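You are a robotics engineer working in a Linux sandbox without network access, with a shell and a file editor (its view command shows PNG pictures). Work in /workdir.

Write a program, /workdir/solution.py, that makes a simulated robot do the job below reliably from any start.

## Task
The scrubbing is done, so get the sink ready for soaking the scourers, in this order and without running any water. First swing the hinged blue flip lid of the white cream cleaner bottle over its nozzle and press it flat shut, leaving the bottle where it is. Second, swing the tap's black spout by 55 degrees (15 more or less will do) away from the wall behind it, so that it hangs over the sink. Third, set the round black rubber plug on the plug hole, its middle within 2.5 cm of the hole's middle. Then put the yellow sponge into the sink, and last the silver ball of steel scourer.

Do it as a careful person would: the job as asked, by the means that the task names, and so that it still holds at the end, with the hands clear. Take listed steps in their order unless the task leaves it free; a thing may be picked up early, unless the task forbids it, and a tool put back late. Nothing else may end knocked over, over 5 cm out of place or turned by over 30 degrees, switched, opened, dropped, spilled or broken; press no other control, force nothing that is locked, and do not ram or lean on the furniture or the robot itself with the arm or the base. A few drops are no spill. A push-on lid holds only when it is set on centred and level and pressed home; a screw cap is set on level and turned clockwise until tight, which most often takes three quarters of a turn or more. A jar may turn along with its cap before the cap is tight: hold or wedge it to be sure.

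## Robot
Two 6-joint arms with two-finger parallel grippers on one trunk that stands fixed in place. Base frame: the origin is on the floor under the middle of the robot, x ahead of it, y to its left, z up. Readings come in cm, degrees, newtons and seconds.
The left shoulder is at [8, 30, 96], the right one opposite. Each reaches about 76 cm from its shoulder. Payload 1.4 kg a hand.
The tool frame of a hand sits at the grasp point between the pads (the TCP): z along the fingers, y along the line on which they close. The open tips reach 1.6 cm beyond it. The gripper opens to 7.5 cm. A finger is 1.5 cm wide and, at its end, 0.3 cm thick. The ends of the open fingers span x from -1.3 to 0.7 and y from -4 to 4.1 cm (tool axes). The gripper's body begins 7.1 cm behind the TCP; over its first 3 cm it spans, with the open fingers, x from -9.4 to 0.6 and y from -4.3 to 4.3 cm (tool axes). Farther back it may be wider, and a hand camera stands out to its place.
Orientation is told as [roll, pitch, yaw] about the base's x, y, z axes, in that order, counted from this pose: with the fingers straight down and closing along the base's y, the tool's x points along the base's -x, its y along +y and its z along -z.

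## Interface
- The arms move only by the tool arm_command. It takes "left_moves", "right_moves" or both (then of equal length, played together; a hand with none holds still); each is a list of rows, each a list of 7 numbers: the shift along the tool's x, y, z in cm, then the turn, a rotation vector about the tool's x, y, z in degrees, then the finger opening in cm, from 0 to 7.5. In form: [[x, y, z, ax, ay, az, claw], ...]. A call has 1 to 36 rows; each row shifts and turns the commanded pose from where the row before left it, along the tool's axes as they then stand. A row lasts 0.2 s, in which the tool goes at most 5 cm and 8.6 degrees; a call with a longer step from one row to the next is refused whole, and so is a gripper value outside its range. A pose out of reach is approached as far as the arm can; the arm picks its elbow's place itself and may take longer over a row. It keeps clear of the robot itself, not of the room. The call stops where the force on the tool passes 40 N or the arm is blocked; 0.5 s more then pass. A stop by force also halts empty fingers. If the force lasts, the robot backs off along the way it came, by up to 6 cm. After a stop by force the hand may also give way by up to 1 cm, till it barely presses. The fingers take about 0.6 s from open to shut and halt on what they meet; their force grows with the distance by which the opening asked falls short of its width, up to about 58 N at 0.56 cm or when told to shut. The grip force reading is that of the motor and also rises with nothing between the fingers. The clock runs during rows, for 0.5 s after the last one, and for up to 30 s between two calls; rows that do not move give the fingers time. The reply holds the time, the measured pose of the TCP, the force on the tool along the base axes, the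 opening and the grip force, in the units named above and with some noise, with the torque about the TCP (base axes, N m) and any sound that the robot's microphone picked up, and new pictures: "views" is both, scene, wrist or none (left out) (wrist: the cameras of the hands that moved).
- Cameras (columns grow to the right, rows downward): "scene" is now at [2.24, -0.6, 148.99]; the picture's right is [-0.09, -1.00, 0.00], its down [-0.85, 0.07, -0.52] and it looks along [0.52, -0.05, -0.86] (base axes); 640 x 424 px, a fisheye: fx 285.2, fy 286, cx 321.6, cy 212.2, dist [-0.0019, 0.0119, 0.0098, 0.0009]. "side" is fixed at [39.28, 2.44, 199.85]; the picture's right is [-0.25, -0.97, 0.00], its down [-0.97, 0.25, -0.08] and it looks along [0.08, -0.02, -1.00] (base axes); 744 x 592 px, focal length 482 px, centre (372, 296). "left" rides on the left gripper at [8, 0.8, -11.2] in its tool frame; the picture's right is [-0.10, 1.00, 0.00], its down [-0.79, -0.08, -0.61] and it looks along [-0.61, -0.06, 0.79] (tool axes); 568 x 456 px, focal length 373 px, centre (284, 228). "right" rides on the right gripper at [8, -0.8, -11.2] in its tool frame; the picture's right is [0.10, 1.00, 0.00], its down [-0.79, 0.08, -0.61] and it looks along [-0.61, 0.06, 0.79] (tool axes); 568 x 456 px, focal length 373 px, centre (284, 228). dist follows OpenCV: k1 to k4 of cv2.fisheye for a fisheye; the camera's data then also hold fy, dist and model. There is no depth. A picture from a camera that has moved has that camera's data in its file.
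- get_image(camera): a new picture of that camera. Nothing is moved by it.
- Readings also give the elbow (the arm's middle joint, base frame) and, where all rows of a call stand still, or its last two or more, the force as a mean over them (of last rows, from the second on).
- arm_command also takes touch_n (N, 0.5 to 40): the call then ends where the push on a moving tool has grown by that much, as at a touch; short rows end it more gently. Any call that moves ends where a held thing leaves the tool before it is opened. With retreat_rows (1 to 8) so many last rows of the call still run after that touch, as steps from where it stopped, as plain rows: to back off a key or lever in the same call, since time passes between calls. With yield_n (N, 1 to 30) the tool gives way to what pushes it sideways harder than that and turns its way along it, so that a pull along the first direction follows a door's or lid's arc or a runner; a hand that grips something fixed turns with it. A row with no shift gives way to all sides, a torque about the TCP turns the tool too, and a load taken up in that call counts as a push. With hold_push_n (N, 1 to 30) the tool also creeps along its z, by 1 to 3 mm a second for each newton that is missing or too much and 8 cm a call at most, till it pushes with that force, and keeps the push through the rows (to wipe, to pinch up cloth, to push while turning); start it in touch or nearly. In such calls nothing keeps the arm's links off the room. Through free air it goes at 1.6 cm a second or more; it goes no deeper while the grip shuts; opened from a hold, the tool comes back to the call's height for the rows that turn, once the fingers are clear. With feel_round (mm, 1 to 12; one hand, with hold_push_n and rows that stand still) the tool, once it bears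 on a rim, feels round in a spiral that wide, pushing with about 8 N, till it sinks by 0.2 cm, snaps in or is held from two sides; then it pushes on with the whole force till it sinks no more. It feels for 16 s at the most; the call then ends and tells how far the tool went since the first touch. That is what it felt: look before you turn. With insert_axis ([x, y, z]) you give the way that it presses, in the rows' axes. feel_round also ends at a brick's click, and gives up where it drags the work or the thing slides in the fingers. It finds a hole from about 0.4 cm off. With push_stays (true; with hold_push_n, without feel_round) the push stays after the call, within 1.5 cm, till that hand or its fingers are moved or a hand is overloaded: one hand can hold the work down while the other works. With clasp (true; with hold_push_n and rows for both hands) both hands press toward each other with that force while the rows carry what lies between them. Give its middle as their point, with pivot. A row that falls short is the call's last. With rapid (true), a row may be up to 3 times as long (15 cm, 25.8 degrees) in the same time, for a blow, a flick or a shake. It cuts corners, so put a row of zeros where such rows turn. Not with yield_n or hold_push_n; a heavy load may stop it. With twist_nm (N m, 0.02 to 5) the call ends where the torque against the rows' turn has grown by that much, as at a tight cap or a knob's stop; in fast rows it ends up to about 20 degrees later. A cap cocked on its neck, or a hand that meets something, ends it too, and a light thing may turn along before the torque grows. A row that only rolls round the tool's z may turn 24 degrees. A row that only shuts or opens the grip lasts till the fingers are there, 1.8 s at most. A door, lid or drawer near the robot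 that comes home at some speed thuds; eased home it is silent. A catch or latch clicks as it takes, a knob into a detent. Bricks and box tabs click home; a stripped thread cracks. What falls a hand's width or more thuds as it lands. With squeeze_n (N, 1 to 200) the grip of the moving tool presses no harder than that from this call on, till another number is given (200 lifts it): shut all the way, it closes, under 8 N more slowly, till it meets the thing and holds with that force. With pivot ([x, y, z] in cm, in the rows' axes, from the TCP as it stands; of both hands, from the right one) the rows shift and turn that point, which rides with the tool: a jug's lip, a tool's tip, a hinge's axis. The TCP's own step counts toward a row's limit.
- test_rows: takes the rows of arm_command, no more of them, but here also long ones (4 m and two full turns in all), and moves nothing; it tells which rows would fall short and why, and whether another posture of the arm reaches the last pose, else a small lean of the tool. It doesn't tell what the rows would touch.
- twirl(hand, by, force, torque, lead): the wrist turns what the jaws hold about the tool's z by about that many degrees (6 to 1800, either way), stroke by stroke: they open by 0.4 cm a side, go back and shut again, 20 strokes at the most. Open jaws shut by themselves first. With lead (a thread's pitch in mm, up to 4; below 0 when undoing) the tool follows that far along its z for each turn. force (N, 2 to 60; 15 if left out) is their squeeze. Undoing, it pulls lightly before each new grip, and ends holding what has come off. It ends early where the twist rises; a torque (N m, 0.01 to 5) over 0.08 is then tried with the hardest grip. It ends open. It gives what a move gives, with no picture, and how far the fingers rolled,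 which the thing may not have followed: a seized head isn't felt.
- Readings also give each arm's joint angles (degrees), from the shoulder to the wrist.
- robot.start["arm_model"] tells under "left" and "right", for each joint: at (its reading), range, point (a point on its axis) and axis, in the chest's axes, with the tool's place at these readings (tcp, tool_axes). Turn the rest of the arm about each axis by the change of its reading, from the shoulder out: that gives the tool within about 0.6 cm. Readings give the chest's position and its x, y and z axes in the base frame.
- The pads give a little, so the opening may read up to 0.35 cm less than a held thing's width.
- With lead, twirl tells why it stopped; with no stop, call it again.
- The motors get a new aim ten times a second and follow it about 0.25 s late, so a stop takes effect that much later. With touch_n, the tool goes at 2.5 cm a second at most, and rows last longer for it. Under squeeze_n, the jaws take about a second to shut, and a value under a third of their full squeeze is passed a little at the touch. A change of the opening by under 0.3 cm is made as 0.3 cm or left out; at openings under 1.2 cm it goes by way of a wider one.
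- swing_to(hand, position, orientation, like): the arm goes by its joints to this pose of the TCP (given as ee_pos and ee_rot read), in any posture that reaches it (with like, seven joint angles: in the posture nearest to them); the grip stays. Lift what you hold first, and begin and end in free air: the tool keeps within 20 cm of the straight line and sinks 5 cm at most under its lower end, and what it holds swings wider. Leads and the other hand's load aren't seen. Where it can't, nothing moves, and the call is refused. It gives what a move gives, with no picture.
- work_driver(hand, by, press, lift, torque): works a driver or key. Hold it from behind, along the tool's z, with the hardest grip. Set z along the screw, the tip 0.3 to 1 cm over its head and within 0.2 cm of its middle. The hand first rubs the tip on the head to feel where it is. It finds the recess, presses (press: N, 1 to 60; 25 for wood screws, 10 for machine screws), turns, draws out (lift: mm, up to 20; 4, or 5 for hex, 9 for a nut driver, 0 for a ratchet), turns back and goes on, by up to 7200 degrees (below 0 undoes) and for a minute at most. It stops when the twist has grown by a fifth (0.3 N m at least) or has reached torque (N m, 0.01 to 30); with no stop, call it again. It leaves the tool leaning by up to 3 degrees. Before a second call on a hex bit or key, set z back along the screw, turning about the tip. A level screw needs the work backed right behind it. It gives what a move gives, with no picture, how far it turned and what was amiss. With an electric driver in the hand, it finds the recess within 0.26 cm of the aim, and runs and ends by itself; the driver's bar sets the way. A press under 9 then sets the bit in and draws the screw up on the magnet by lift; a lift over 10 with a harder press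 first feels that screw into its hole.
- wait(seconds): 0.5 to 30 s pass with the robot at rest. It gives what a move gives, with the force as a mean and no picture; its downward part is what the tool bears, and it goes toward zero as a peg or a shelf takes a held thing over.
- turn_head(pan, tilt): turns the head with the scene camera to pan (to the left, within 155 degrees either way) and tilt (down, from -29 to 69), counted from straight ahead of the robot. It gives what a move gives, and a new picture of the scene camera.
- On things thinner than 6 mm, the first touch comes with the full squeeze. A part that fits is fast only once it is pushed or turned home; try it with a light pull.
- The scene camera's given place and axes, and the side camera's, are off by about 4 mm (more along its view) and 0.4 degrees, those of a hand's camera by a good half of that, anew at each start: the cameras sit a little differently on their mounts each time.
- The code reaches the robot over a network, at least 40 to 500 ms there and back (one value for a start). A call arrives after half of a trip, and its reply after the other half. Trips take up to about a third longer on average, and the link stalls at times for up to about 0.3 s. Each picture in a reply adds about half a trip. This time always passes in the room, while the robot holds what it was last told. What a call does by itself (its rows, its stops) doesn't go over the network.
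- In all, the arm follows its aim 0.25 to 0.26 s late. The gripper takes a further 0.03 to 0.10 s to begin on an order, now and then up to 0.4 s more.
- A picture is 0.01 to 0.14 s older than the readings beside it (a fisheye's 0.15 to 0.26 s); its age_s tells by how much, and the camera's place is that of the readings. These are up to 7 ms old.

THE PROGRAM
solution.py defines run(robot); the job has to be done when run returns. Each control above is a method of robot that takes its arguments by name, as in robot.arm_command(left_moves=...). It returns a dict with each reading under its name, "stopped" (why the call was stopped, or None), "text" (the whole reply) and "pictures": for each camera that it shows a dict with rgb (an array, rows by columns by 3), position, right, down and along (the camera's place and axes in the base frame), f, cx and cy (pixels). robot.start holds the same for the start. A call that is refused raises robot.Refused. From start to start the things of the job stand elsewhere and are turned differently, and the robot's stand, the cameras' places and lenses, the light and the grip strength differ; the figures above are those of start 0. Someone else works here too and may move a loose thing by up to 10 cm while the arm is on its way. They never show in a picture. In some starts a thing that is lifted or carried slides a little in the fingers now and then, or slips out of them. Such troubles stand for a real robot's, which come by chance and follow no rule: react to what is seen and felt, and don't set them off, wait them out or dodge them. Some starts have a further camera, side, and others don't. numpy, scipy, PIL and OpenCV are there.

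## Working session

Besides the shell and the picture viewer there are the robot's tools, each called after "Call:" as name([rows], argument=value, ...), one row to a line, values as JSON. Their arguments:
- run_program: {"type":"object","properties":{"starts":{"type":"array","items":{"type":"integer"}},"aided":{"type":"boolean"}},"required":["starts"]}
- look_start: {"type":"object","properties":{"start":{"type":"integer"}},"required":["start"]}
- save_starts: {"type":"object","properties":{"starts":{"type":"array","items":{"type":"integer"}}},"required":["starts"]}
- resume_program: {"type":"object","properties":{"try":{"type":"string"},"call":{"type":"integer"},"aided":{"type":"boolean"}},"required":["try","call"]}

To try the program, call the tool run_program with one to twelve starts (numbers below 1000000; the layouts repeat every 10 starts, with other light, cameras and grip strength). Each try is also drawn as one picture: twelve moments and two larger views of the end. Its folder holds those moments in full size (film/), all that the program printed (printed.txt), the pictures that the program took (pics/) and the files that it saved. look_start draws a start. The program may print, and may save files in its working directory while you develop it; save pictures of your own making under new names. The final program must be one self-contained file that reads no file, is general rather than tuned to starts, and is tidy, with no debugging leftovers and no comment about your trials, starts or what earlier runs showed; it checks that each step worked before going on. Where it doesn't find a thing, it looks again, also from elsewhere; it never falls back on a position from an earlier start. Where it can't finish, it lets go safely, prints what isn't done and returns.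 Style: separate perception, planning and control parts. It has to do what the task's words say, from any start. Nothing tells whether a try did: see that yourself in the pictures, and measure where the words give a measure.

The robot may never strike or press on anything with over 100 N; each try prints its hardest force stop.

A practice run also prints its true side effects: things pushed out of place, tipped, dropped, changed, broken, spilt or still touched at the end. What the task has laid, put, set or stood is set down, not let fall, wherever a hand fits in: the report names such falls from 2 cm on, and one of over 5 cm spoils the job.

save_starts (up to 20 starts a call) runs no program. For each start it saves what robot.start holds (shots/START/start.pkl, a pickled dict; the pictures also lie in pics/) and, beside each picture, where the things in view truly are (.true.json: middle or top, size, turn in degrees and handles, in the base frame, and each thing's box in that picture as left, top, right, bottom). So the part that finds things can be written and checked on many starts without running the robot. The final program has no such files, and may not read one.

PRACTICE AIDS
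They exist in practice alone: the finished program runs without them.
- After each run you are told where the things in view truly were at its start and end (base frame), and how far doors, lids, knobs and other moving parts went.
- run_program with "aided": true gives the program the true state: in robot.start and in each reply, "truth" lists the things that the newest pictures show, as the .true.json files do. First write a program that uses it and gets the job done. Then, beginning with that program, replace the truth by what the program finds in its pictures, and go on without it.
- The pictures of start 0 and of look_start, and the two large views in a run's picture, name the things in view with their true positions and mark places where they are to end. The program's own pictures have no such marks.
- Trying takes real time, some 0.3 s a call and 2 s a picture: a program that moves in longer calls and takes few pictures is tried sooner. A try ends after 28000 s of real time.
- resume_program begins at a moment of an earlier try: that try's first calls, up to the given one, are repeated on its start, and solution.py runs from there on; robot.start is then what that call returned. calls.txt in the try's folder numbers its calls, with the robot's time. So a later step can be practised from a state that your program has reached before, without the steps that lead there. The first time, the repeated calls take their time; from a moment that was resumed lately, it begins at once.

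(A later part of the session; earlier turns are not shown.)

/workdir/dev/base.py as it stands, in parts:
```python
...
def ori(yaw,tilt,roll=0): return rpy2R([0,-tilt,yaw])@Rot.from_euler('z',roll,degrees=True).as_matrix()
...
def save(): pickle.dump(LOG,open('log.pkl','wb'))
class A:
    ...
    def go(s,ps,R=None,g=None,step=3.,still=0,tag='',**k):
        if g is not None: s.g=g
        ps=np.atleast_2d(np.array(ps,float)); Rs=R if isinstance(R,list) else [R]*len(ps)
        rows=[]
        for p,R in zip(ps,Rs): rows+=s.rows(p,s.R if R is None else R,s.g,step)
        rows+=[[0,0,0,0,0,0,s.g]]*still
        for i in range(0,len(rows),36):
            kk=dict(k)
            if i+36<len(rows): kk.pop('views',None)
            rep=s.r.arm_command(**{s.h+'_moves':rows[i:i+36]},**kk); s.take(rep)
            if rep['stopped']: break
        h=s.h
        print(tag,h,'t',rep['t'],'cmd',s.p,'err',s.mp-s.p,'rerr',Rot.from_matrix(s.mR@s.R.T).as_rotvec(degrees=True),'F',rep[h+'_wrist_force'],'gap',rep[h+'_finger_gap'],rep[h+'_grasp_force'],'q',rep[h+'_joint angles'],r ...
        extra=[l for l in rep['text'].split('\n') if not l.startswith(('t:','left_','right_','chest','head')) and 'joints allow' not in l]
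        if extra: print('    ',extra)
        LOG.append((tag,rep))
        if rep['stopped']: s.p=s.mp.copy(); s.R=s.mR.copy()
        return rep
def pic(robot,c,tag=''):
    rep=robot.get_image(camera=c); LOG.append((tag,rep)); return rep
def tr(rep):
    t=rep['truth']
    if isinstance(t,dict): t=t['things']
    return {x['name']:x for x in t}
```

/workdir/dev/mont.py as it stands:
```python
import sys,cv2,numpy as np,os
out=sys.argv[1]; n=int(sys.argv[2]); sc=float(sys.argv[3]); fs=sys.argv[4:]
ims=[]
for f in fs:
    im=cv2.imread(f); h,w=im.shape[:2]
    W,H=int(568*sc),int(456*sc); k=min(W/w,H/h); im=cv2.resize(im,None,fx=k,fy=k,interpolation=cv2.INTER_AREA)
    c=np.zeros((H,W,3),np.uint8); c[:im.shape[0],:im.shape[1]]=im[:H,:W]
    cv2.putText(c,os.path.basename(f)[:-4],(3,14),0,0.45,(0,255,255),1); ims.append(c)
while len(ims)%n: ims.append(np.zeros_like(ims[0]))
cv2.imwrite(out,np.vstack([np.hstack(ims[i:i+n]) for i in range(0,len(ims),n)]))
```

View /workdir/tmp/m.png

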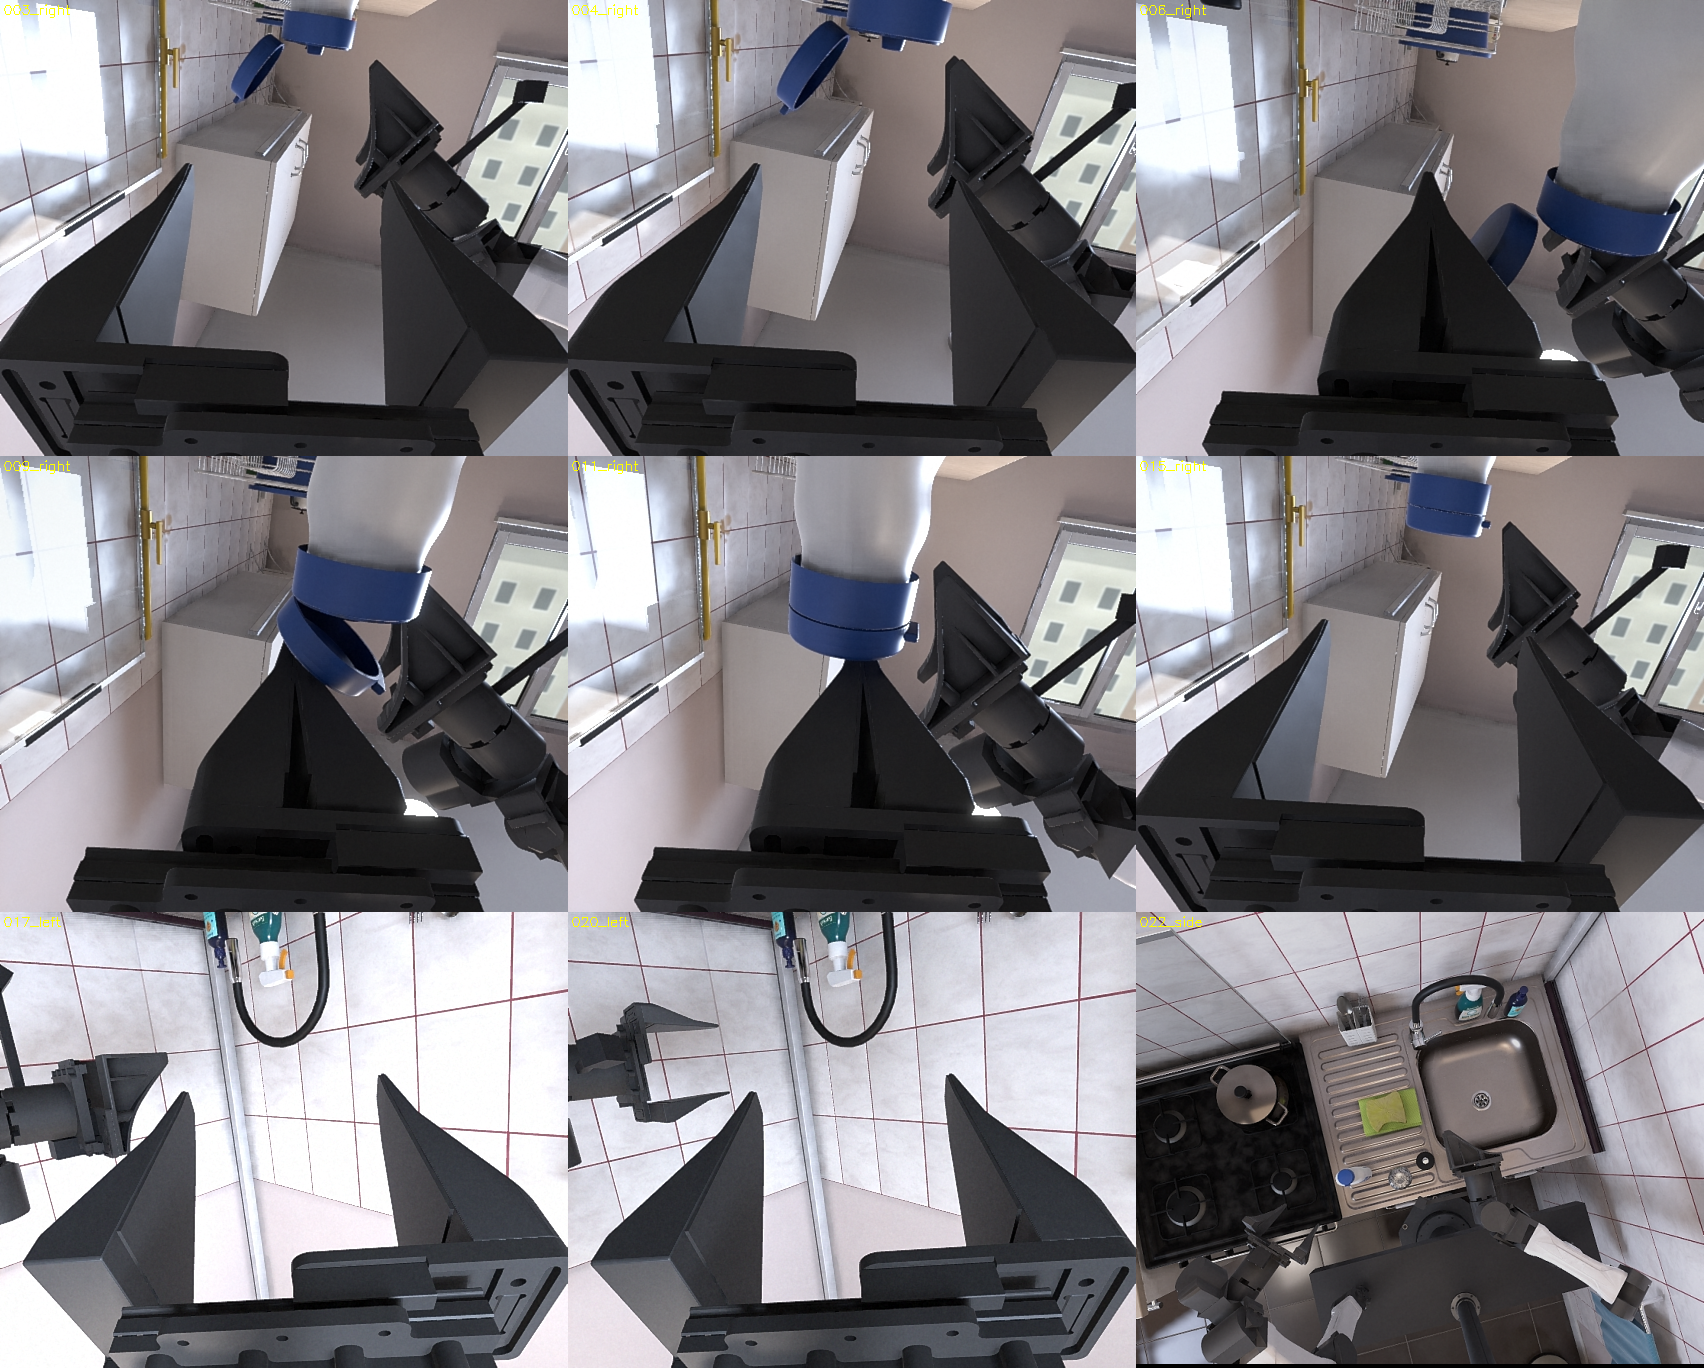

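```bash
cd /workdir; cat >> dev/base.py <<'E'
def settle(a,p,n=2,tol=0.2,tag='settle',**k):
    p=np.array(p,float)
    for i in range(n):
        e=p-a.mp
        if np.linalg.norm(e)<tol: break
        a.go(a.p+e,tag=tag)
def show(rep,*names):
    T=tr(rep)
    for n in names:
        if n in T: print('      ',n,{k:v for k,v in T[n].items() if k in('centre','now','tilt','corners','top_z','yaw')})
E
cat > dev/e3.py <<'E'
def run(robot):
    L=A(robot,'left'); R=A(robot,'right')
    robot.turn_head(pan=-5,tilt=50)
    L.go([[49,34,100],[36,42,110]],[ori(0,15),ori(0,60)],tag='away')
    pv=np.array([79.3,-6.2,102.5])
    def arc(a): a=np.radians(-98-a); return pv+21.7*np.array([np.cos(a),np.sin(a),0])
    R.go([[42,-30,97],[66,-28,102.5]],[ori(0,20),ori(2,88)],g=5.5,tag='tapview',views='wrist')
    R.go(arc(0),step=1.5,tag='at'); settle(R,arc(0))
    pic(robot,'right')
    R.go(R.p,g=0,still=4,squeeze_n=20,tag='grip',views='wrist')
    for a in (15,30,45,58):
        show(R.go([arc(a-10),arc(a-5),arc(a)],[ori(2-.5*x,88) for x in (a-10,a-5,a)],step=1,tag='a%d'%a,views='both'),'tap spout')
    R.go(R.p,g=6,still=3,tag='open')
    show(R.go(R.p-7*R.R[:,2],tag='back',views='both'),'tap spout')
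    R.go([[44,-10,102],[40.7,0.8,94]],[ori(20,50),ori(40,25)],g=4.5,tag='plugview',views='wrist')
    p=[40.7,0.8,88.8]
    R.go(p,step=1,tag='down'); settle(R,p); pic(robot,'right')
    R.go(R.p,g=0,still=4,squeeze_n=25,tag='grip',views='wrist')
    show(R.go(R.p+[0,0,4],step=1.5,tag='lift',views='both'),'sink plug')
    show(R.go([[46,-12,92],[52,-24,92],[56.5,-23.7,79]],[ori(25,25),ori(7,25),ori(7,25)],tag='overhole',views='both'),'sink plug')
    for z in (76,75,74.5,74,73.5):
        show(R.go([56.5,-23.7,z],step=.7,still=2,tag='z%.1f'%z,views='both'),'sink plug')
    R.go(R.p,g=4.5,still=3,tag='open')
    show(R.go(R.p+[0,0,4],step=1.5,tag='lift',views='both'),'sink plug')
    d=np.array([np.cos(.5),np.sin(.5),0]); p=np.array([53.3,3.8,88.3])+3.0*d
    R.go([[52,-24,92],[46,-8,95],p-2*d+[0,0,3.5]],[ori(7,25),ori(25,35),ori(29,45)],g=7.5,tag='spview',views='both')
    R.go(p,step=1,tag='down'); settle(R,p); pic(robot,'right')
    R.go(R.p,g=0,still=5,squeeze_n=20,tag='grip',views='wrist')
    show(R.go(R.p+[0,0,3],step=1,tag='lift',views='both'),'sponge','sponge cloth')
    show(R.go(R.p+[-3,-2,3],step=1,tag='lift',views='both'),'sponge','sponge cloth')
    pic(robot,'side')
    save()
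E
cat dev/base.py dev/e3.py > solution.py
```

```text
(no output)
```

Call:
run_program(starts=[0], aided=true)

```text
start 0: the program ran to its end; ended at 85 s after 35 calls; force stops 0; side effects: sponge is still touched; picture: runs/004_start0/film.png
truly, at the start (base frame, cm): cream cleaner flip lid middle [44.8, 21.5, 108.2], turned to 120.0 degrees (shut 0.0, open 150.0); tap spout middle [77.8, -17.4, 110.6], turned to 55.0 degrees (shut -100.0, open 60.0); sink plug middle [40.7, 0.8, 87.5], turned -100.0 degrees; plug hole top [56.5, -23.7, 71.8], turned -90.0 degrees; sponge middle [58.3, 8.6, 88.0]; sink top [58.8, -23.8, 72.4], turned -90.0 degrees; steel scourer middle [37.5, 9.5, 87.7]; cream cleaner middle [41.5, 21.5, 96.3], turned -90.0 degrees; small burner cap middle [45.5, 44.9, 86.4], turned -90.0 degrees; pan support middle [45.5, 44.9, 86.2], turned -90.0 degrees; sponge cloth middle [58.1, 7.6, 86.5], its own corners [[52.5, 16.7, 86.2], [51.9, -1.2, 86.2], [52.7, -1.0, 86.6], [53.3, 16.8, 86.6]], 53% lying open; oven knob middle [28.7, 37.5, 79.0], turned to 0.0 degrees (shut 0.0, open 240.0); pan support middle [71.0, 44.9, 86.2], turned -90.0 degrees; belly pot middle [71.0, 44.9, 92.7], turned -138.0 degrees; pot lid middle [71.0, 44.9, 99.5], turned -90.0 degrees; back right ring knob middle [28.7, 61.5, 79.0], turned to 0.0 degrees (shut 0.0, open 160.0)
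truly, at the end (base frame, cm): cream cleaner flip lid middle [44.8, 21.5, 108.2], turned to 120.0 degrees (shut 0.0, open 150.0); tap spout middle [69.3, -11.4, 110.6], turned to 0.1 degrees (shut -100.0, open 60.0); sink plug middle [35.1, -4.4, 87.1], turned -109.0 degrees; plug hole top [56.5, -23.7, 71.8], turned -90.0 degrees; sponge middle [56.4, 7.7, 91.7]; sink top [58.8, -23.8, 72.4], turned -90.0 degrees; steel scourer middle [37.5, 9.5, 87.7]; sponge cloth middle [57.3, 9.1, 86.6], its own corners [[55.6, 19.6, 86.2], [48.3, 3.3, 86.2], [48.9, 3.2, 86.6], [56.4, 19.4, 86.6]], 52% lying open; cream cleaner middle [41.5, 21.5, 96.3], turned -90.0 degrees; tap heat knob middle [74.7, -6.0, 92.6], turned to -0.0 degrees (shut 0.0, open 95.0); small burner cap middle [45.5, 44.9, 86.4], turned -90.0 degrees; pan support middle [45.5, 44.9, 86.2], turned -90.0 degrees; tap lever middle [74.9, -10.3, 96.1], turned to 0.0 degrees (shut 0.0, open 30.0); oven knob middle [28.7, 37.5, 79.0], turned to 0.0 degrees (shut 0.0, open 240.0); cutlery holder middle [84.1, 10.4, 92.7], turned -93.0 degrees; fork middle [84.6, 7.9, 95.7], turned -22.0 degrees
truly, parts that move: cream cleaner flip lid turns from 0 (shut) to 150 (open) degrees: 120 at the start, 120 to 120 on the way, 120 at the end; tap spout turns from -100 (shut) to 60 (open) degrees: 55 at the start, 0.1 to 55 on the way, 0.1 at the end; oven knob turns from 0 (shut) to 240 (open) degrees: 0 at the start, 0 to 0 on the way, 0 at the end; back right ring knob turns from 0 (shut) to 160 (open) degrees: 0 at the start, 0 to 0 on the way, 0 at the end; tap lever turns from 0 (shut) to 30 (open) degrees: 0 at the start, 0 to 0 on the way, 0 at the end; hand soap pump slides from 0 (shut) to 11 (open) mm: -0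 at the start, -0 to -0 on the way, -0 at the end; dish spray trigger turns from 0 (shut) to 20 (open) degrees: -0 at the start, -0 to -0 on the way, -0 at the end; tap heat knob turns from 0 (shut) to 95 (open) degrees: -0 at the start, -0 to -0 on the way, -0 at the end
rr [0.32 0.12 0.79] rerr [-0.01 -0.71 -0.14] F [0.7, -0.5, 3.3] gap 0.0 29.4 q [7.2, 53.8, 0.0, 81.7, 18.9, 90.2, 0.3] None
       sink plug {'centre': [35.1, -4.4, 87.1], 'yaw': -109.0, 'tilt': 0}
z73.5 right t 59.8 cmd [ 56.5 -23.7  73.5] err [0.18 0.11 0.68] rerr [-0.02 -0.61 -0.14] F [0.2, 0.6, 1.6] gap 0.0 29.2 q [7.2, 54.4, 0.0, 82.1, 18.0, 90.2, 0.3] None
       sink plug {'centre': [35.1, -4.4, 87.1], 'yaw': -109.0, 'tilt': 0}
open right t 62.2 cmd [ 56.5 -23.7  73.5] err [0.18 0.1  0.67] rerr [-0.03 -0.51 -0.14] F [-2.5, -0.6, 0.9] gap 4.51 0.0 q [7.2, 54.4, 0.0, 82.1, 18.0, 90.2, 0.3] None
lift right t 63.8 cmd [ 56.5 -23.7  77.5] err [-0.36 -0.02 -0.89] rerr [-0.19  0.78 -0.14] F [-1.3, -0.2, -2.5] gap 4.51 0.0 q [7.2, 51.3, 0.0, 81.3, 23.2, 90.2, 0.3] None
       sink plug {'centre': [35.1, -4.4, 87.1], 'yaw': -109.0, 'tilt': 0}
spview right t 68.7 cmd [54.18  4.28 91.8 ] err [-0.17 -0.28  0.31] rerr [-0.03  0.21 -0.03] F [-9.1, -7.9, -1.1] gap 7.5 0.0 q [36.4, 43.1, 0.0, 67.4, 24.9, 95.1, 5.3] None
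down right t 71.1 cmd [55.93  5.24 88.3 ] err [-0.22 -0.2   0.31] rerr [-0.08  0.3  -0.23] F [-0.9, 0.4, 1.0] gap 7.5 0.1 q [36.2, 50.0, 0.0, 63.2, 22.3, 95.1, 5.3] None
settle right t 72.2 cmd [56.16  5.44 87.99] err [-0.23 -0.14  0.41] rerr [ 0.01  0.12 -0.23] F [-10.0, -7.4, -0.2] gap 7.5 0.1 q [36.3, 50.9, 0.0, 62.1, 22.2, 95.1, 5.3] None
grip right t 80.0 cmd [56.16  5.44 87.99] err [0.52 0.38 1.44] rerr [ 1.34 -2.   -0.08] F [4.9, 3.3, 3.0] gap 0.11 39.2 q [36.3, 50.9, 0.0, 61.2, 20.7, 95.3, 5.2] None
lift right t 81.8 cmd [56.16  5.44 90.99] err [-0.08 -0.09 -0.9 ] rerr [-0.27  0.19 -0.14] F [-1.0, -0.8, -2.2] gap 0.11 38.1 q [36.3, 51.0, 0.0, 58.1, 26.5, 95.3, 5.2] None
       sponge {'centre': [59.3, 9.5, 89.1], 'corners': [[63.6, 4.5, 88.5], [63.2, 14.8, 89.0], [53.9, 12.9, 91.0], [54.1, 5.1, 87.8]], 'top_z': 92.6}
       sponge cloth {'centre': [59.4, 9.0, 86.5], 'corners': [[66.0, 17.2, 86.9], [54.8, 18.6, 86.2], [52.5, 0.9, 86.2], [63.7, -0.5, 86.7]], 'top_z': 88.1}
lift right t 84.1 cmd [53.16  3.44 93.99] err [ 0.28  0.02 -0.69] rerr [-0.22  0.11 -0.04] F [10.0, 6.2, 1.0] gap 0.09 37.6 q [36.3, 40.7, 0.0, 68.8, 25.9, 95.3, 5.1] None
       sponge {'centre': [56.5, 7.7, 91.7], 'corners': [[60.7, 3.2, 89.1], [60.4, 13.0, 91.6], [51.7, 10.7, 95.3], [51.4, 3.2, 91.3]], 'top_z': 96.7}
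       sponge cloth {'centre': [57.3, 9.1, 86.6], 'corners': [[65.9, 15.0, 86.9], [55.6, 19.6, 86.2], [48.4, 3.2, 86.2], [58.7, -1.3, 86.8]], 'top_z': 88.0}
```

```bash
cd /workdir; head -42 runs/004_start0/printed.txt | cut -c1-200 | sed 's/q \[.*\]//'; P=runs/004_start0/pics; ls $P/*_right.png | xargs -n1 basename | tr '\n' ' '; python dev/mont.py tmp/m.png 4 0.8 $(ls $P/*_right.png | sed -n '3,4p;8,14p;21,26p') $(ls $P/*_side.png | tail -n 1)
```

```text
away left t 5.1 cmd [ 36.  42. 110.] err [-0.01 -0.14 -0.1 ] rerr [-0.21  0.7   0.15] F [1.1, -2.0, 0.5] gap 7.5 0.0  None
tapview right t 8.7 cmd [ 66.  -28.  102.5] err [-0.35 -0.02 -0.19] rerr [ 0.1  0.8 -0.3] F [-5.4, 0.2, 0.4] gap 5.5 0.1  None
at right t 11.2 cmd [ 76.28 -27.69 102.5 ] err [-0.13  0.02  0.67] rerr [ 0.13 -0.5  -0.3 ] F [-9.6, -0.1, -1.6] gap 5.5 0.0  None
settle right t 12.4 cmd [ 76.41 -27.71 101.83] err [-0.12 -0.07  0.62] rerr [ 0.12 -0.1  -0.3 ] F [-9.9, 0.1, 1.0] gap 5.5 0.1  None
grip right t 16.8 cmd [ 76.41 -27.71 101.83] err [-0.05 -0.22  0.59] rerr [ 0.09 -0.3  -0.6 ] F [-5.0, -0.6, 0.4] gap 2.76 17.6  None
a15 right t 19.4 cmd [ 70.82 -26.17 102.5 ] err [ 0.41 -0.3  -0.08] rerr [ 0.61 -0.85 -0.31] F [10.4, 0.6, -0.3] gap 2.73 16.1  None
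       tap spout {'centre': [75.2, -16.7, 110.6], 'now': 41.3}
a30 right t 22.0 cmd [ 65.94 -23.3  102.5 ] err [ 0.49 -0.38 -0.04] rerr [ 0.27 -0.75 -0.31] F [8.6, 1.1, 0.5] gap 2.73 18.4  None
       tap spout {'centre': [72.7, -15.4, 110.6], 'now': 26.8}
a45 right t 24.5 cmd [ 61.97 -19.26 102.5 ] err [ 0.6  -0.61 -0.02] rerr [-0.12 -0.38 -0.3 ] F [9.3, 1.0, -0.5] gap 2.73 17.7  None
       tap spout {'centre': [70.7, -13.5, 110.6], 'now': 12.8}
a58 right t 27.0 cmd [ 59.48 -15.03 102.5 ] err [ 0.42 -0.72  0.07] rerr [-0.09 -0.07  0.6 ] F [2.1, -3.3, -0.9] gap 2.71 16.7  None
       tap spout {'centre': [69.3, -11.4, 110.6], 'now': 0.1}
open right t 29.3 cmd [ 59.48 -15.03 102.5 ] err [ 0.02 -0.09  0.08] rerr [-0.16 -0.04  0.5 ] F [0.5, -1.2, -0.2] gap 6.01 0.1  None
back right t 30.8 cmd [ 53.24 -11.85 102.74] err [ 0.26 -0.06 -0.42] rerr [-0.86  0.81  0.42] F [4.2, 2.9, -0.4] gap 6.01 0.1  None
       tap spout {'centre': [69.3, -11.4, 110.6], 'now': 0.1}
plugview right t 35.0 cmd [40.7  0.8 94. ] err [ 0.16 -0.25  0.26] rerr [ 0.17 -0.63 -0.73] F [-7.2, -6.0, -3.1] gap 4.51 0.1  None
down right t 37.4 cmd [40.7  0.8 88.8] err [ 0.18 -0.1   0.58] rerr [ 0.11 -0.69 -0.57] F [-0.8, -0.4, 2.8] gap 4.51 0.1  None
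settle right t 38.6 cmd [40.52  0.9  88.22] err [ 0.29 -0.11  0.56] rerr [ 0.11 -0.69 -0.47] F [2.3, 1.2, 2.3] gap 4.51 0.0  None
grip right t 43.2 cmd [40.52  0.9  88.22] err [ 0.24 -0.05  0.47] rerr [ 0.25 -0.58 -0.29] F [-0.5, -1.4, 1.1] gap 0.0 29.9  None
lift right t 44.9 cmd [40.52  0.9  92.22] err [ 0.11 -0.22 -0.98] rerr [-0.92  0.67 -0.32] F [0.0, -0.2, -3.9] gap 0.0 29.9  None
       sink plug {'centre': [35.1, -4.4, 87.1], 'yaw': -109.0, 'tilt': 0}
overhole right t 49.2 cmd [ 56.5 -23.7  79. ] err [-0.5  -0.05  0.3 ] rerr [-0.13  0.29 -0.14] F [-5.9, -0.1, 1.5] gap 0.0 29.4  None
       sink plug {'centre': [35.1, -4.4, 87.1], 'yaw': -109.0, 'tilt': 0}
z76.0 right t 51.9 cmd [ 56.5 -23.7  76. ] err [0.26 0.08 0.75] rerr [-0.01 -0.71 -0.14] F [-0.5, -0.8, 2.0] gap 0.0 29.5  None
       sink plug {'centre': [35.1, -4.4, 87.1], 'yaw': -109.0, 'tilt': 0}
z75.0 right t 54.0 cmd [ 56.5 -23.7  75. ] err [0.27 0.14 0.72] rerr [-0.02 -0.61 -0.04] F [0.2, -0.3, 1.3] gap 0.0 29.7  None
       sink plug {'centre': [35.1, -4.4, 87.1], 'yaw': -109.0, 'tilt': 0}
z74.5 right t 55.9 cmd [ 56.5 -23.7  74.5] err [0.28 0.11 0.78] rerr [-0.01 -0.71 -0.14] F [0.3, -0.1, 2.2] gap 0.0 29.7  None
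       sink plug {'centre': [35.1, -4.4, 87.1], 'yaw': -109.0, 'tilt': 0}
z74.0 right t 57.9 cmd [ 56.5 -23.7  74. ] err [0.32 0.12 0.79] rerr [-0.01 -0.71 -0.14] F [0.7, -0.5, 3.3] gap 0.0 29.4  None
       sink plug {'centre': [35.1, -4.4, 87.1], 'yaw': -109.0, 'tilt': 0}
z73.5 right t 59.8 cmd [ 56.5 -23.7  73.5] err [0.18 0.11 0.68] rerr [-0.02 -0.61 -0.14] F [0.2, 0.6, 1.6] gap 0.0 29.2  None
       sink plug {'centre': [35.1, -4.4, 87.1], 'yaw': -109.0, 'tilt': 0}
open right t 62.2 cmd [ 56.5 -23.7  73.5] err [0.18 0.1  0.67] rerr [-0.03 -0.51 -0.14] F [-2.5, -0.6, 0.9] gap 4.51 0.0  None
lift right t 63.8 cmd [ 56.5 -23.7  77.5] err [-0.36 -0.02 -0.89] rerr [-0.19  0.78 -0.14] F [-1.3, -0.2, -2.5] gap 4.51 0.0  None
       sink plug {'centre': [35.1, -4.4, 87.1], 'yaw': -109.0, 'tilt': 0}
spview right t 68.7 cmd [54.18  4.28 91.8 ] err [-0.17 -0.28  0.31] rerr [-0.03  0.21 -0.03] F [-9.1, -7.9, -1.1] gap 7.5 0.0  None
down right t 71.1 cmd [55.93  5.24 88.3 ] err [-0.22 -0.2   0.31] rerr [-0.08  0.3  -0.23] F [-0.9, 0.4, 1.0] gap 7.5 0.1  None
settle right t 72.2 cmd [56.16  5.44 87.99] err [-0.23 -0.14  0.41] rerr [ 0.01  0.12 -0.23] F [-10.0, -7.4, -0.2] gap 7.5 0.1  None
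grip right t 80.0 cmd [56.16  5.44 87.99] err [0.52 0.38 1.44] rerr [ 1.34 -2.   -0.08] F [4.9, 3.3, 3.0] gap 0.11 39.2  None
lift right t 81.8 cmd [56.16  5.44 90.99] err [-0.08 -0.09 -0.9 ] rerr [-0.27  0.19 -0.14] F [-1.0, -0.8, -2.2] gap 0.11 38.1  None
000_right.png 003_right.png 007_right.png 008_right.png 010_right.png 011_right.png 012_right.png 013_right.png 015_right.png 016_right.png 020_right.png 021_right.png 023_right.png 024_right.png 025_right.png 026_right.png 027_right.png 028_right.png 029_right.png 031_right.png 032_right.png 035_right.png 036_right.png 038_right.png 039_right.png 
```

View /workdir/tmp/m.png

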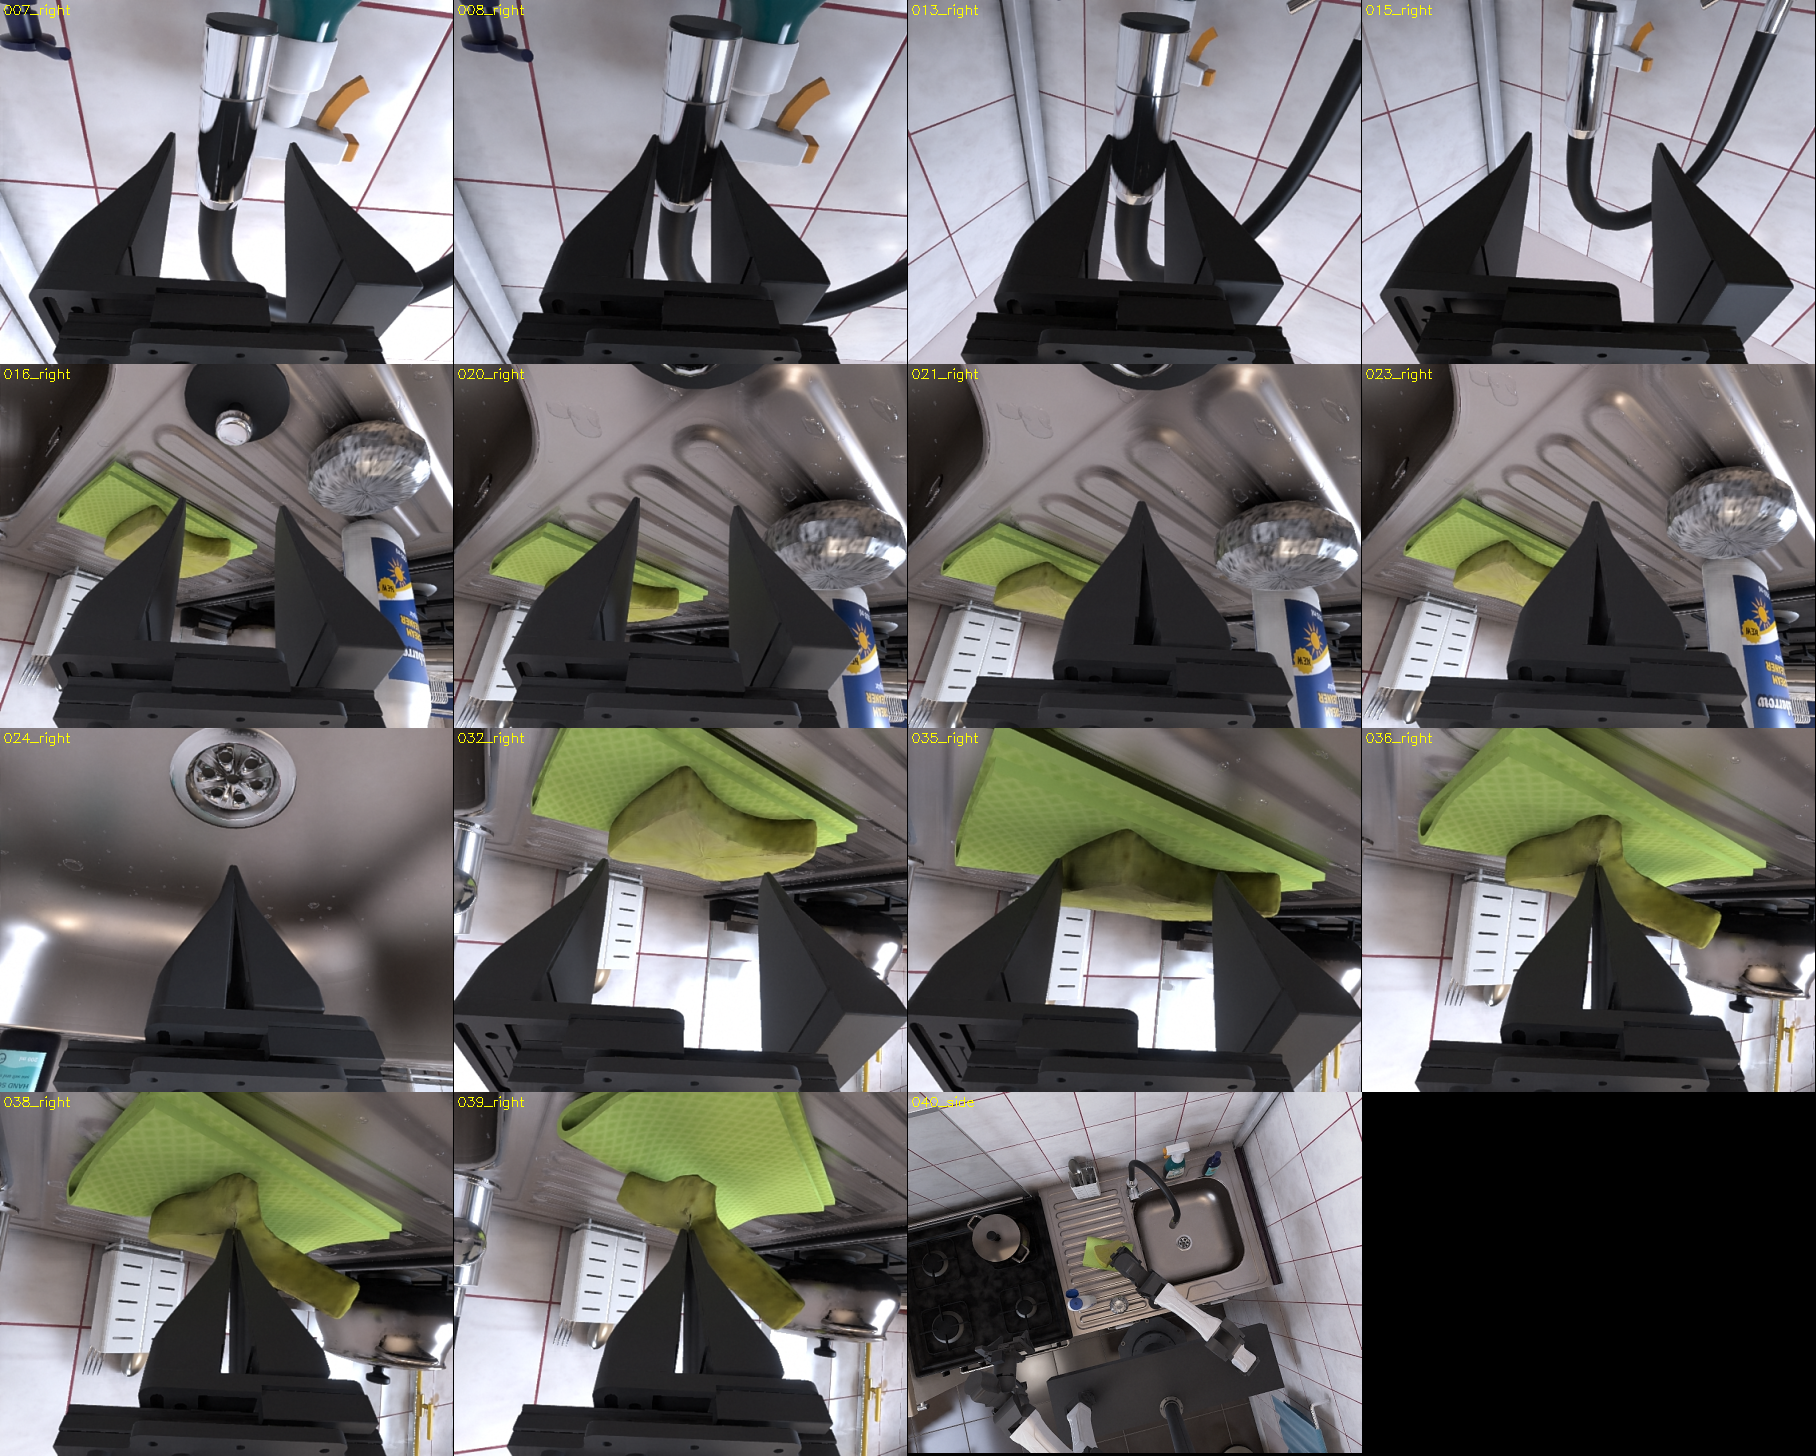

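```bash
cd /workdir; sed -n 26,35p runs/004_start0/calls.txt; sed -i "s/,'q',rep\[h+'_joint angles'\]//" dev/base.py
cat > dev/e4.py <<'E'
def run(robot):
    R=A(robot,'right')
    d=np.array([np.cos(.5),np.sin(.5),0]); p=np.array([53.3,3.8,87.4])+2.2*d
    R.go([[52,-24,92],[46,-8,95],p-1*d+[0,0,4.5]],[ori(7,25),ori(25,35),ori(29,45)],g=7.5,tag='spview',views='wrist')
    R.go(p,step=1,tag='down'); settle(R,p); pic(robot,'right')
    for g in (5,3.5,2.2,1.2):
        show(R.go(R.p,g=g,still=2,squeeze_n=200,tag='grip',views='wrist'),'sponge','sponge cloth')
    for i in range(3): show(R.go(R.p+[0,0,3],step=1,tag='lift',views='wrist'),'sponge','sponge cloth')
    R.go(R.p+[-6,-5,0],step=2,tag='back',views='wrist')
    pic(robot,'side')
    show(R.go([[50,-20,95],[58,-32,90]],[ori(15,40),ori(0,40)],tag='carry',views='both'),'sponge')
    for z in (78,76,74.5,73.5): show(R.go([60,-32,z],step=2,tag='z',views='wrist'),'sponge')
    show(R.go(R.p,g=7,still=3,tag='open',views='wrist'),'sponge')
    R.go(R.p+[-1,0,6],step=1.5,tag='up',views='both')
    p=np.array([37.5,9.5,87.6])
    R.go([[55,-30,93],[42,-10,97],p+[0,0,5]],[ori(0,35),ori(30,30),ori(50,25)],g=7.5,tag='scview',views='wrist')
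    R.go(p,step=1,tag='down'); settle(R,p); pic(robot,'right')
    for g in (6,5,4):
        show(R.go(R.p,g=g,still=2,tag='grip',views='wrist'),'steel scourer')
    show(R.go(R.p+[0,0,5],step=1,tag='lift',views='wrist'),'steel scourer')
    save()
E
cat dev/base.py dev/e4.py > solution.py
```

```text
26 62.2 s arm_command
27 63.8 s arm_command
28 68.7 s arm_command
29 71.1 s arm_command
30 72.2 s arm_command
31 72.7 s get_image
32 80.0 s arm_command
33 81.8 s arm_command
34 84.1 s arm_command
35 85.1 s get_image
```

Call:
resume_program(try="runs/004_start0", call=27, aided=true)

```text
start 0: the program ran to its end; ended at 122 s after 29 calls; force stops 0; side effects: steel scourer is still touched; picture: runs/005_start0/film.png
truly, at the start (base frame, cm): cream cleaner flip lid middle [44.8, 21.5, 108.2], turned to 120.0 degrees (shut 0.0, open 150.0); tap spout middle [77.8, -17.4, 110.6], turned to 55.0 degrees (shut -100.0, open 60.0); sink plug middle [40.7, 0.8, 87.5], turned -100.0 degrees; plug hole top [56.5, -23.7, 71.8], turned -90.0 degrees; sponge middle [58.3, 8.6, 88.0]; sink top [58.8, -23.8, 72.4], turned -90.0 degrees; steel scourer middle [37.5, 9.5, 87.7]; cream cleaner middle [41.5, 21.5, 96.3], turned -90.0 degrees; small burner cap middle [45.5, 44.9, 86.4], turned -90.0 degrees; pan support middle [45.5, 44.9, 86.2], turned -90.0 degrees; sponge cloth middle [58.1, 7.6, 86.5], its own corners [[52.5, 16.7, 86.2], [51.9, -1.2, 86.2], [52.7, -1.0, 86.6], [53.3, 16.8, 86.6]], 53% lying open; oven knob middle [28.7, 37.5, 79.0], turned to 0.0 degrees (shut 0.0, open 240.0); pan support middle [71.0, 44.9, 86.2], turned -90.0 degrees; belly pot middle [71.0, 44.9, 92.7], turned -138.0 degrees; pot lid middle [71.0, 44.9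, 99.5], turned -90.0 degrees; back right ring knob middle [28.7, 61.5, 79.0], turned to 0.0 degrees (shut 0.0, open 160.0)
truly, at the end (base frame, cm): cream cleaner flip lid middle [44.8, 21.5, 108.2], turned to 120.0 degrees (shut 0.0, open 150.0); tap spout middle [69.3, -11.4, 110.6], turned to 0.1 degrees (shut -100.0, open 60.0); sink plug middle [35.1, -4.4, 87.1], turned -109.0 degrees; plug hole top [56.5, -23.7, 71.8], turned -90.0 degrees; sponge middle [64.7, -30.0, 73.5]; sink top [58.8, -23.8, 72.4], turned -90.0 degrees; steel scourer middle [36.6, 9.6, 92.2]; cream cleaner middle [41.5, 21.5, 96.3], turned -90.0 degrees; sponge cloth middle [58.9, 7.3, 86.6], its own corners [[51.6, 14.9, 86.2], [54.9, -2.7, 86.2], [55.6, -2.4, 86.6], [52.3, 15.2, 86.6]], 52% lying open; small burner cap middle [45.5, 44.9, 86.4], turned -90.0 degrees; pan support middle [45.5, 44.9, 86.2], turned -90.0 degrees; oven knob middle [28.7, 37.5, 79.0], turned to 0.0 degrees (shut 0.0, open 240.0); back right ring knob middle [28.7, 61.5, 79.0], turned to 0.0 degrees (shut 0.0, open 160.0); pot lid middle [71.0, 44.9, 99.5], turned -90.0 degrees; belly pot middle [71.0, 44.9, 92.7], turned -138.0 degrees; tap heat knob middle [74.7, -6.0, 92.6], turned to -0.0 degrees (shut 0.0, open 95.0)
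truly, parts that move: cream cleaner flip lid turns from 0 (shut) to 150 (open) degrees: 120 at the start, 120 to 120 on the way, 120 at the end; tap spout turns from -100 (shut) to 60 (open) degrees: 55 at the start, 0.1 to 55 on the way, 0.1 at the end; oven knob turns from 0 (shut) to 240 (open) degrees: 0 at the start, 0 to 0 on the way, 0 at the end; back right ring knob turns from 0 (shut) to 160 (open) degrees: 0 at the start, 0 to 0 on the way, 0 at the end; tap lever turns from 0 (shut) to 30 (open) degrees: 0 at the start, 0 to 0 on the way, 0 at the end; hand soap pump slides from 0 (shut) to 11 (open) mm: -0 at the start, -0 to -0 on the way, -0 at the end; dish spray trigger turns from 0 (shut) to 20 (open) degrees: -0 at the start, -0 to -0 on the way, -0 at the end; tap heat knob turns from 0 (shut) to 95 (open) degrees: -0 at the start, -0 to -0 on the way, -0 at the end
    sponge {'centre': [64.0, -29.9, 73.9], 'corners': [[69.7, -26.5, 73.9], [60.5, -25.0, 73.7], [57.7, -31.7, 74.3], [66.2, -36.2, 73.4]], 'top_z': 75.5}
open right t 102.3 cmd [ 60.  -32.   73.5] err [0.3  0.12 0.51] rerr [-0.08 -0.3   0.04] F [-1.9, 0.0, 1.5] gap 7.0 0.1 None
       sponge {'centre': [64.7, -30.0, 73.5], 'corners': [[70.8, -27.5, 73.0], [61.9, -23.7, 73.7], [58.0, -32.0, 73.0], [66.5, -36.6, 73.0]], 'top_z': 74.6}
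up right t 104.5 cmd [ 59.  -32.   79.5] err [ 0.3   0.12 -0.55] rerr [-0.08 -0.1   0.04] F [4.7, -1.4, -2.0] gap 7.0 0.0 None
scview right t 110.0 cmd [37.5  9.5 92.6] err [ 0.09 -0.1   0.39] rerr [ 0.19 -0.4   0.01] F [-2.9, -3.7, -0.9] gap 7.5 0.0 None
down right t 112.2 cmd [37.5  9.5 87.6] err [0.34 0.21 1.05] rerr [ 0.65 -0.78 -0.09] F [2.0, 2.4, 2.4] gap 7.5 0.1 None
settle right t 113.4 cmd [37.16  9.29 86.55] err [0.41 0.27 1.18] rerr [ 0.71 -0.71  0.06] F [2.9, 3.3, 4.5] gap 7.48 0.1 None
grip right t 115.7 cmd [37.16  9.29 86.55] err [0.34 0.33 1.14] rerr [ 0.71 -0.71  0.16] F [1.6, 2.1, 4.4] gap 6.01 0.8 None
       steel scourer {'centre': [36.7, 9.8, 88.4], 'corners': [[40.1, 10.2, 87.7], [36.4, 13.2, 89.1], [33.3, 9.5, 89.1], [36.4, 6.4, 87.5]], 'top_z': 90.8}
grip right t 117.6 cmd [37.16  9.29 86.55] err [0.39 0.32 1.19] rerr [ 0.9  -0.64  0.04] F [4.7, 5.8, 1.2] gap 5.16 1.8 stopped in row 1 (right hand): the held thing left the tool; the commanded pose is now the measured one
     ['stopped in row 1 (right hand): the held thing left the tool; the commanded pose is now the measured one']
       steel scourer {'centre': [36.7, 9.8, 88.4], 'corners': [[40.0, 11.0, 87.8], [36.4, 13.2, 89.2], [33.3, 9.4, 89.3], [36.2, 6.3, 88.0]], 'top_z': 90.9}
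grip right t 119.0 cmd [37.55  9.61 87.74] err [ 0.02 -0.01 -0.04] rerr [-0.06 -0.07 -0.04] F [0.2, 0.6, 0.6] gap 4.0 4.8 stopped in row 2 (right hand): the held thing left the tool; the commanded pose is now the measured one
     ['stopped in row 2 (right hand): the held thing left the tool; the commanded pose is now the measured one']
       steel scourer {'centre': [36.7, 9.7, 88.5], 'corners': [[39.8, 11.1, 87.6], [37.4, 13.1, 89.1], [33.5, 9.2, 89.5], [36.2, 6.2, 87.9]], 'top_z': 91.1}
lift right t 121.1 cmd [37.57  9.6  92.7 ] err [-0.12 -0.14 -1.04] rerr [-0.84  0.71  0.1 ] F [0.0, 0.5, -1.6] gap 3.99 4.7 None
       steel scourer {'centre': [36.6, 9.6, 92.2], 'corners': [[39.7, 11.0, 91.4], [37.3, 13.0, 92.9], [33.4, 9.1, 93.3], [36.1, 6.1, 91.6]], 'top_z': 94.9}
```

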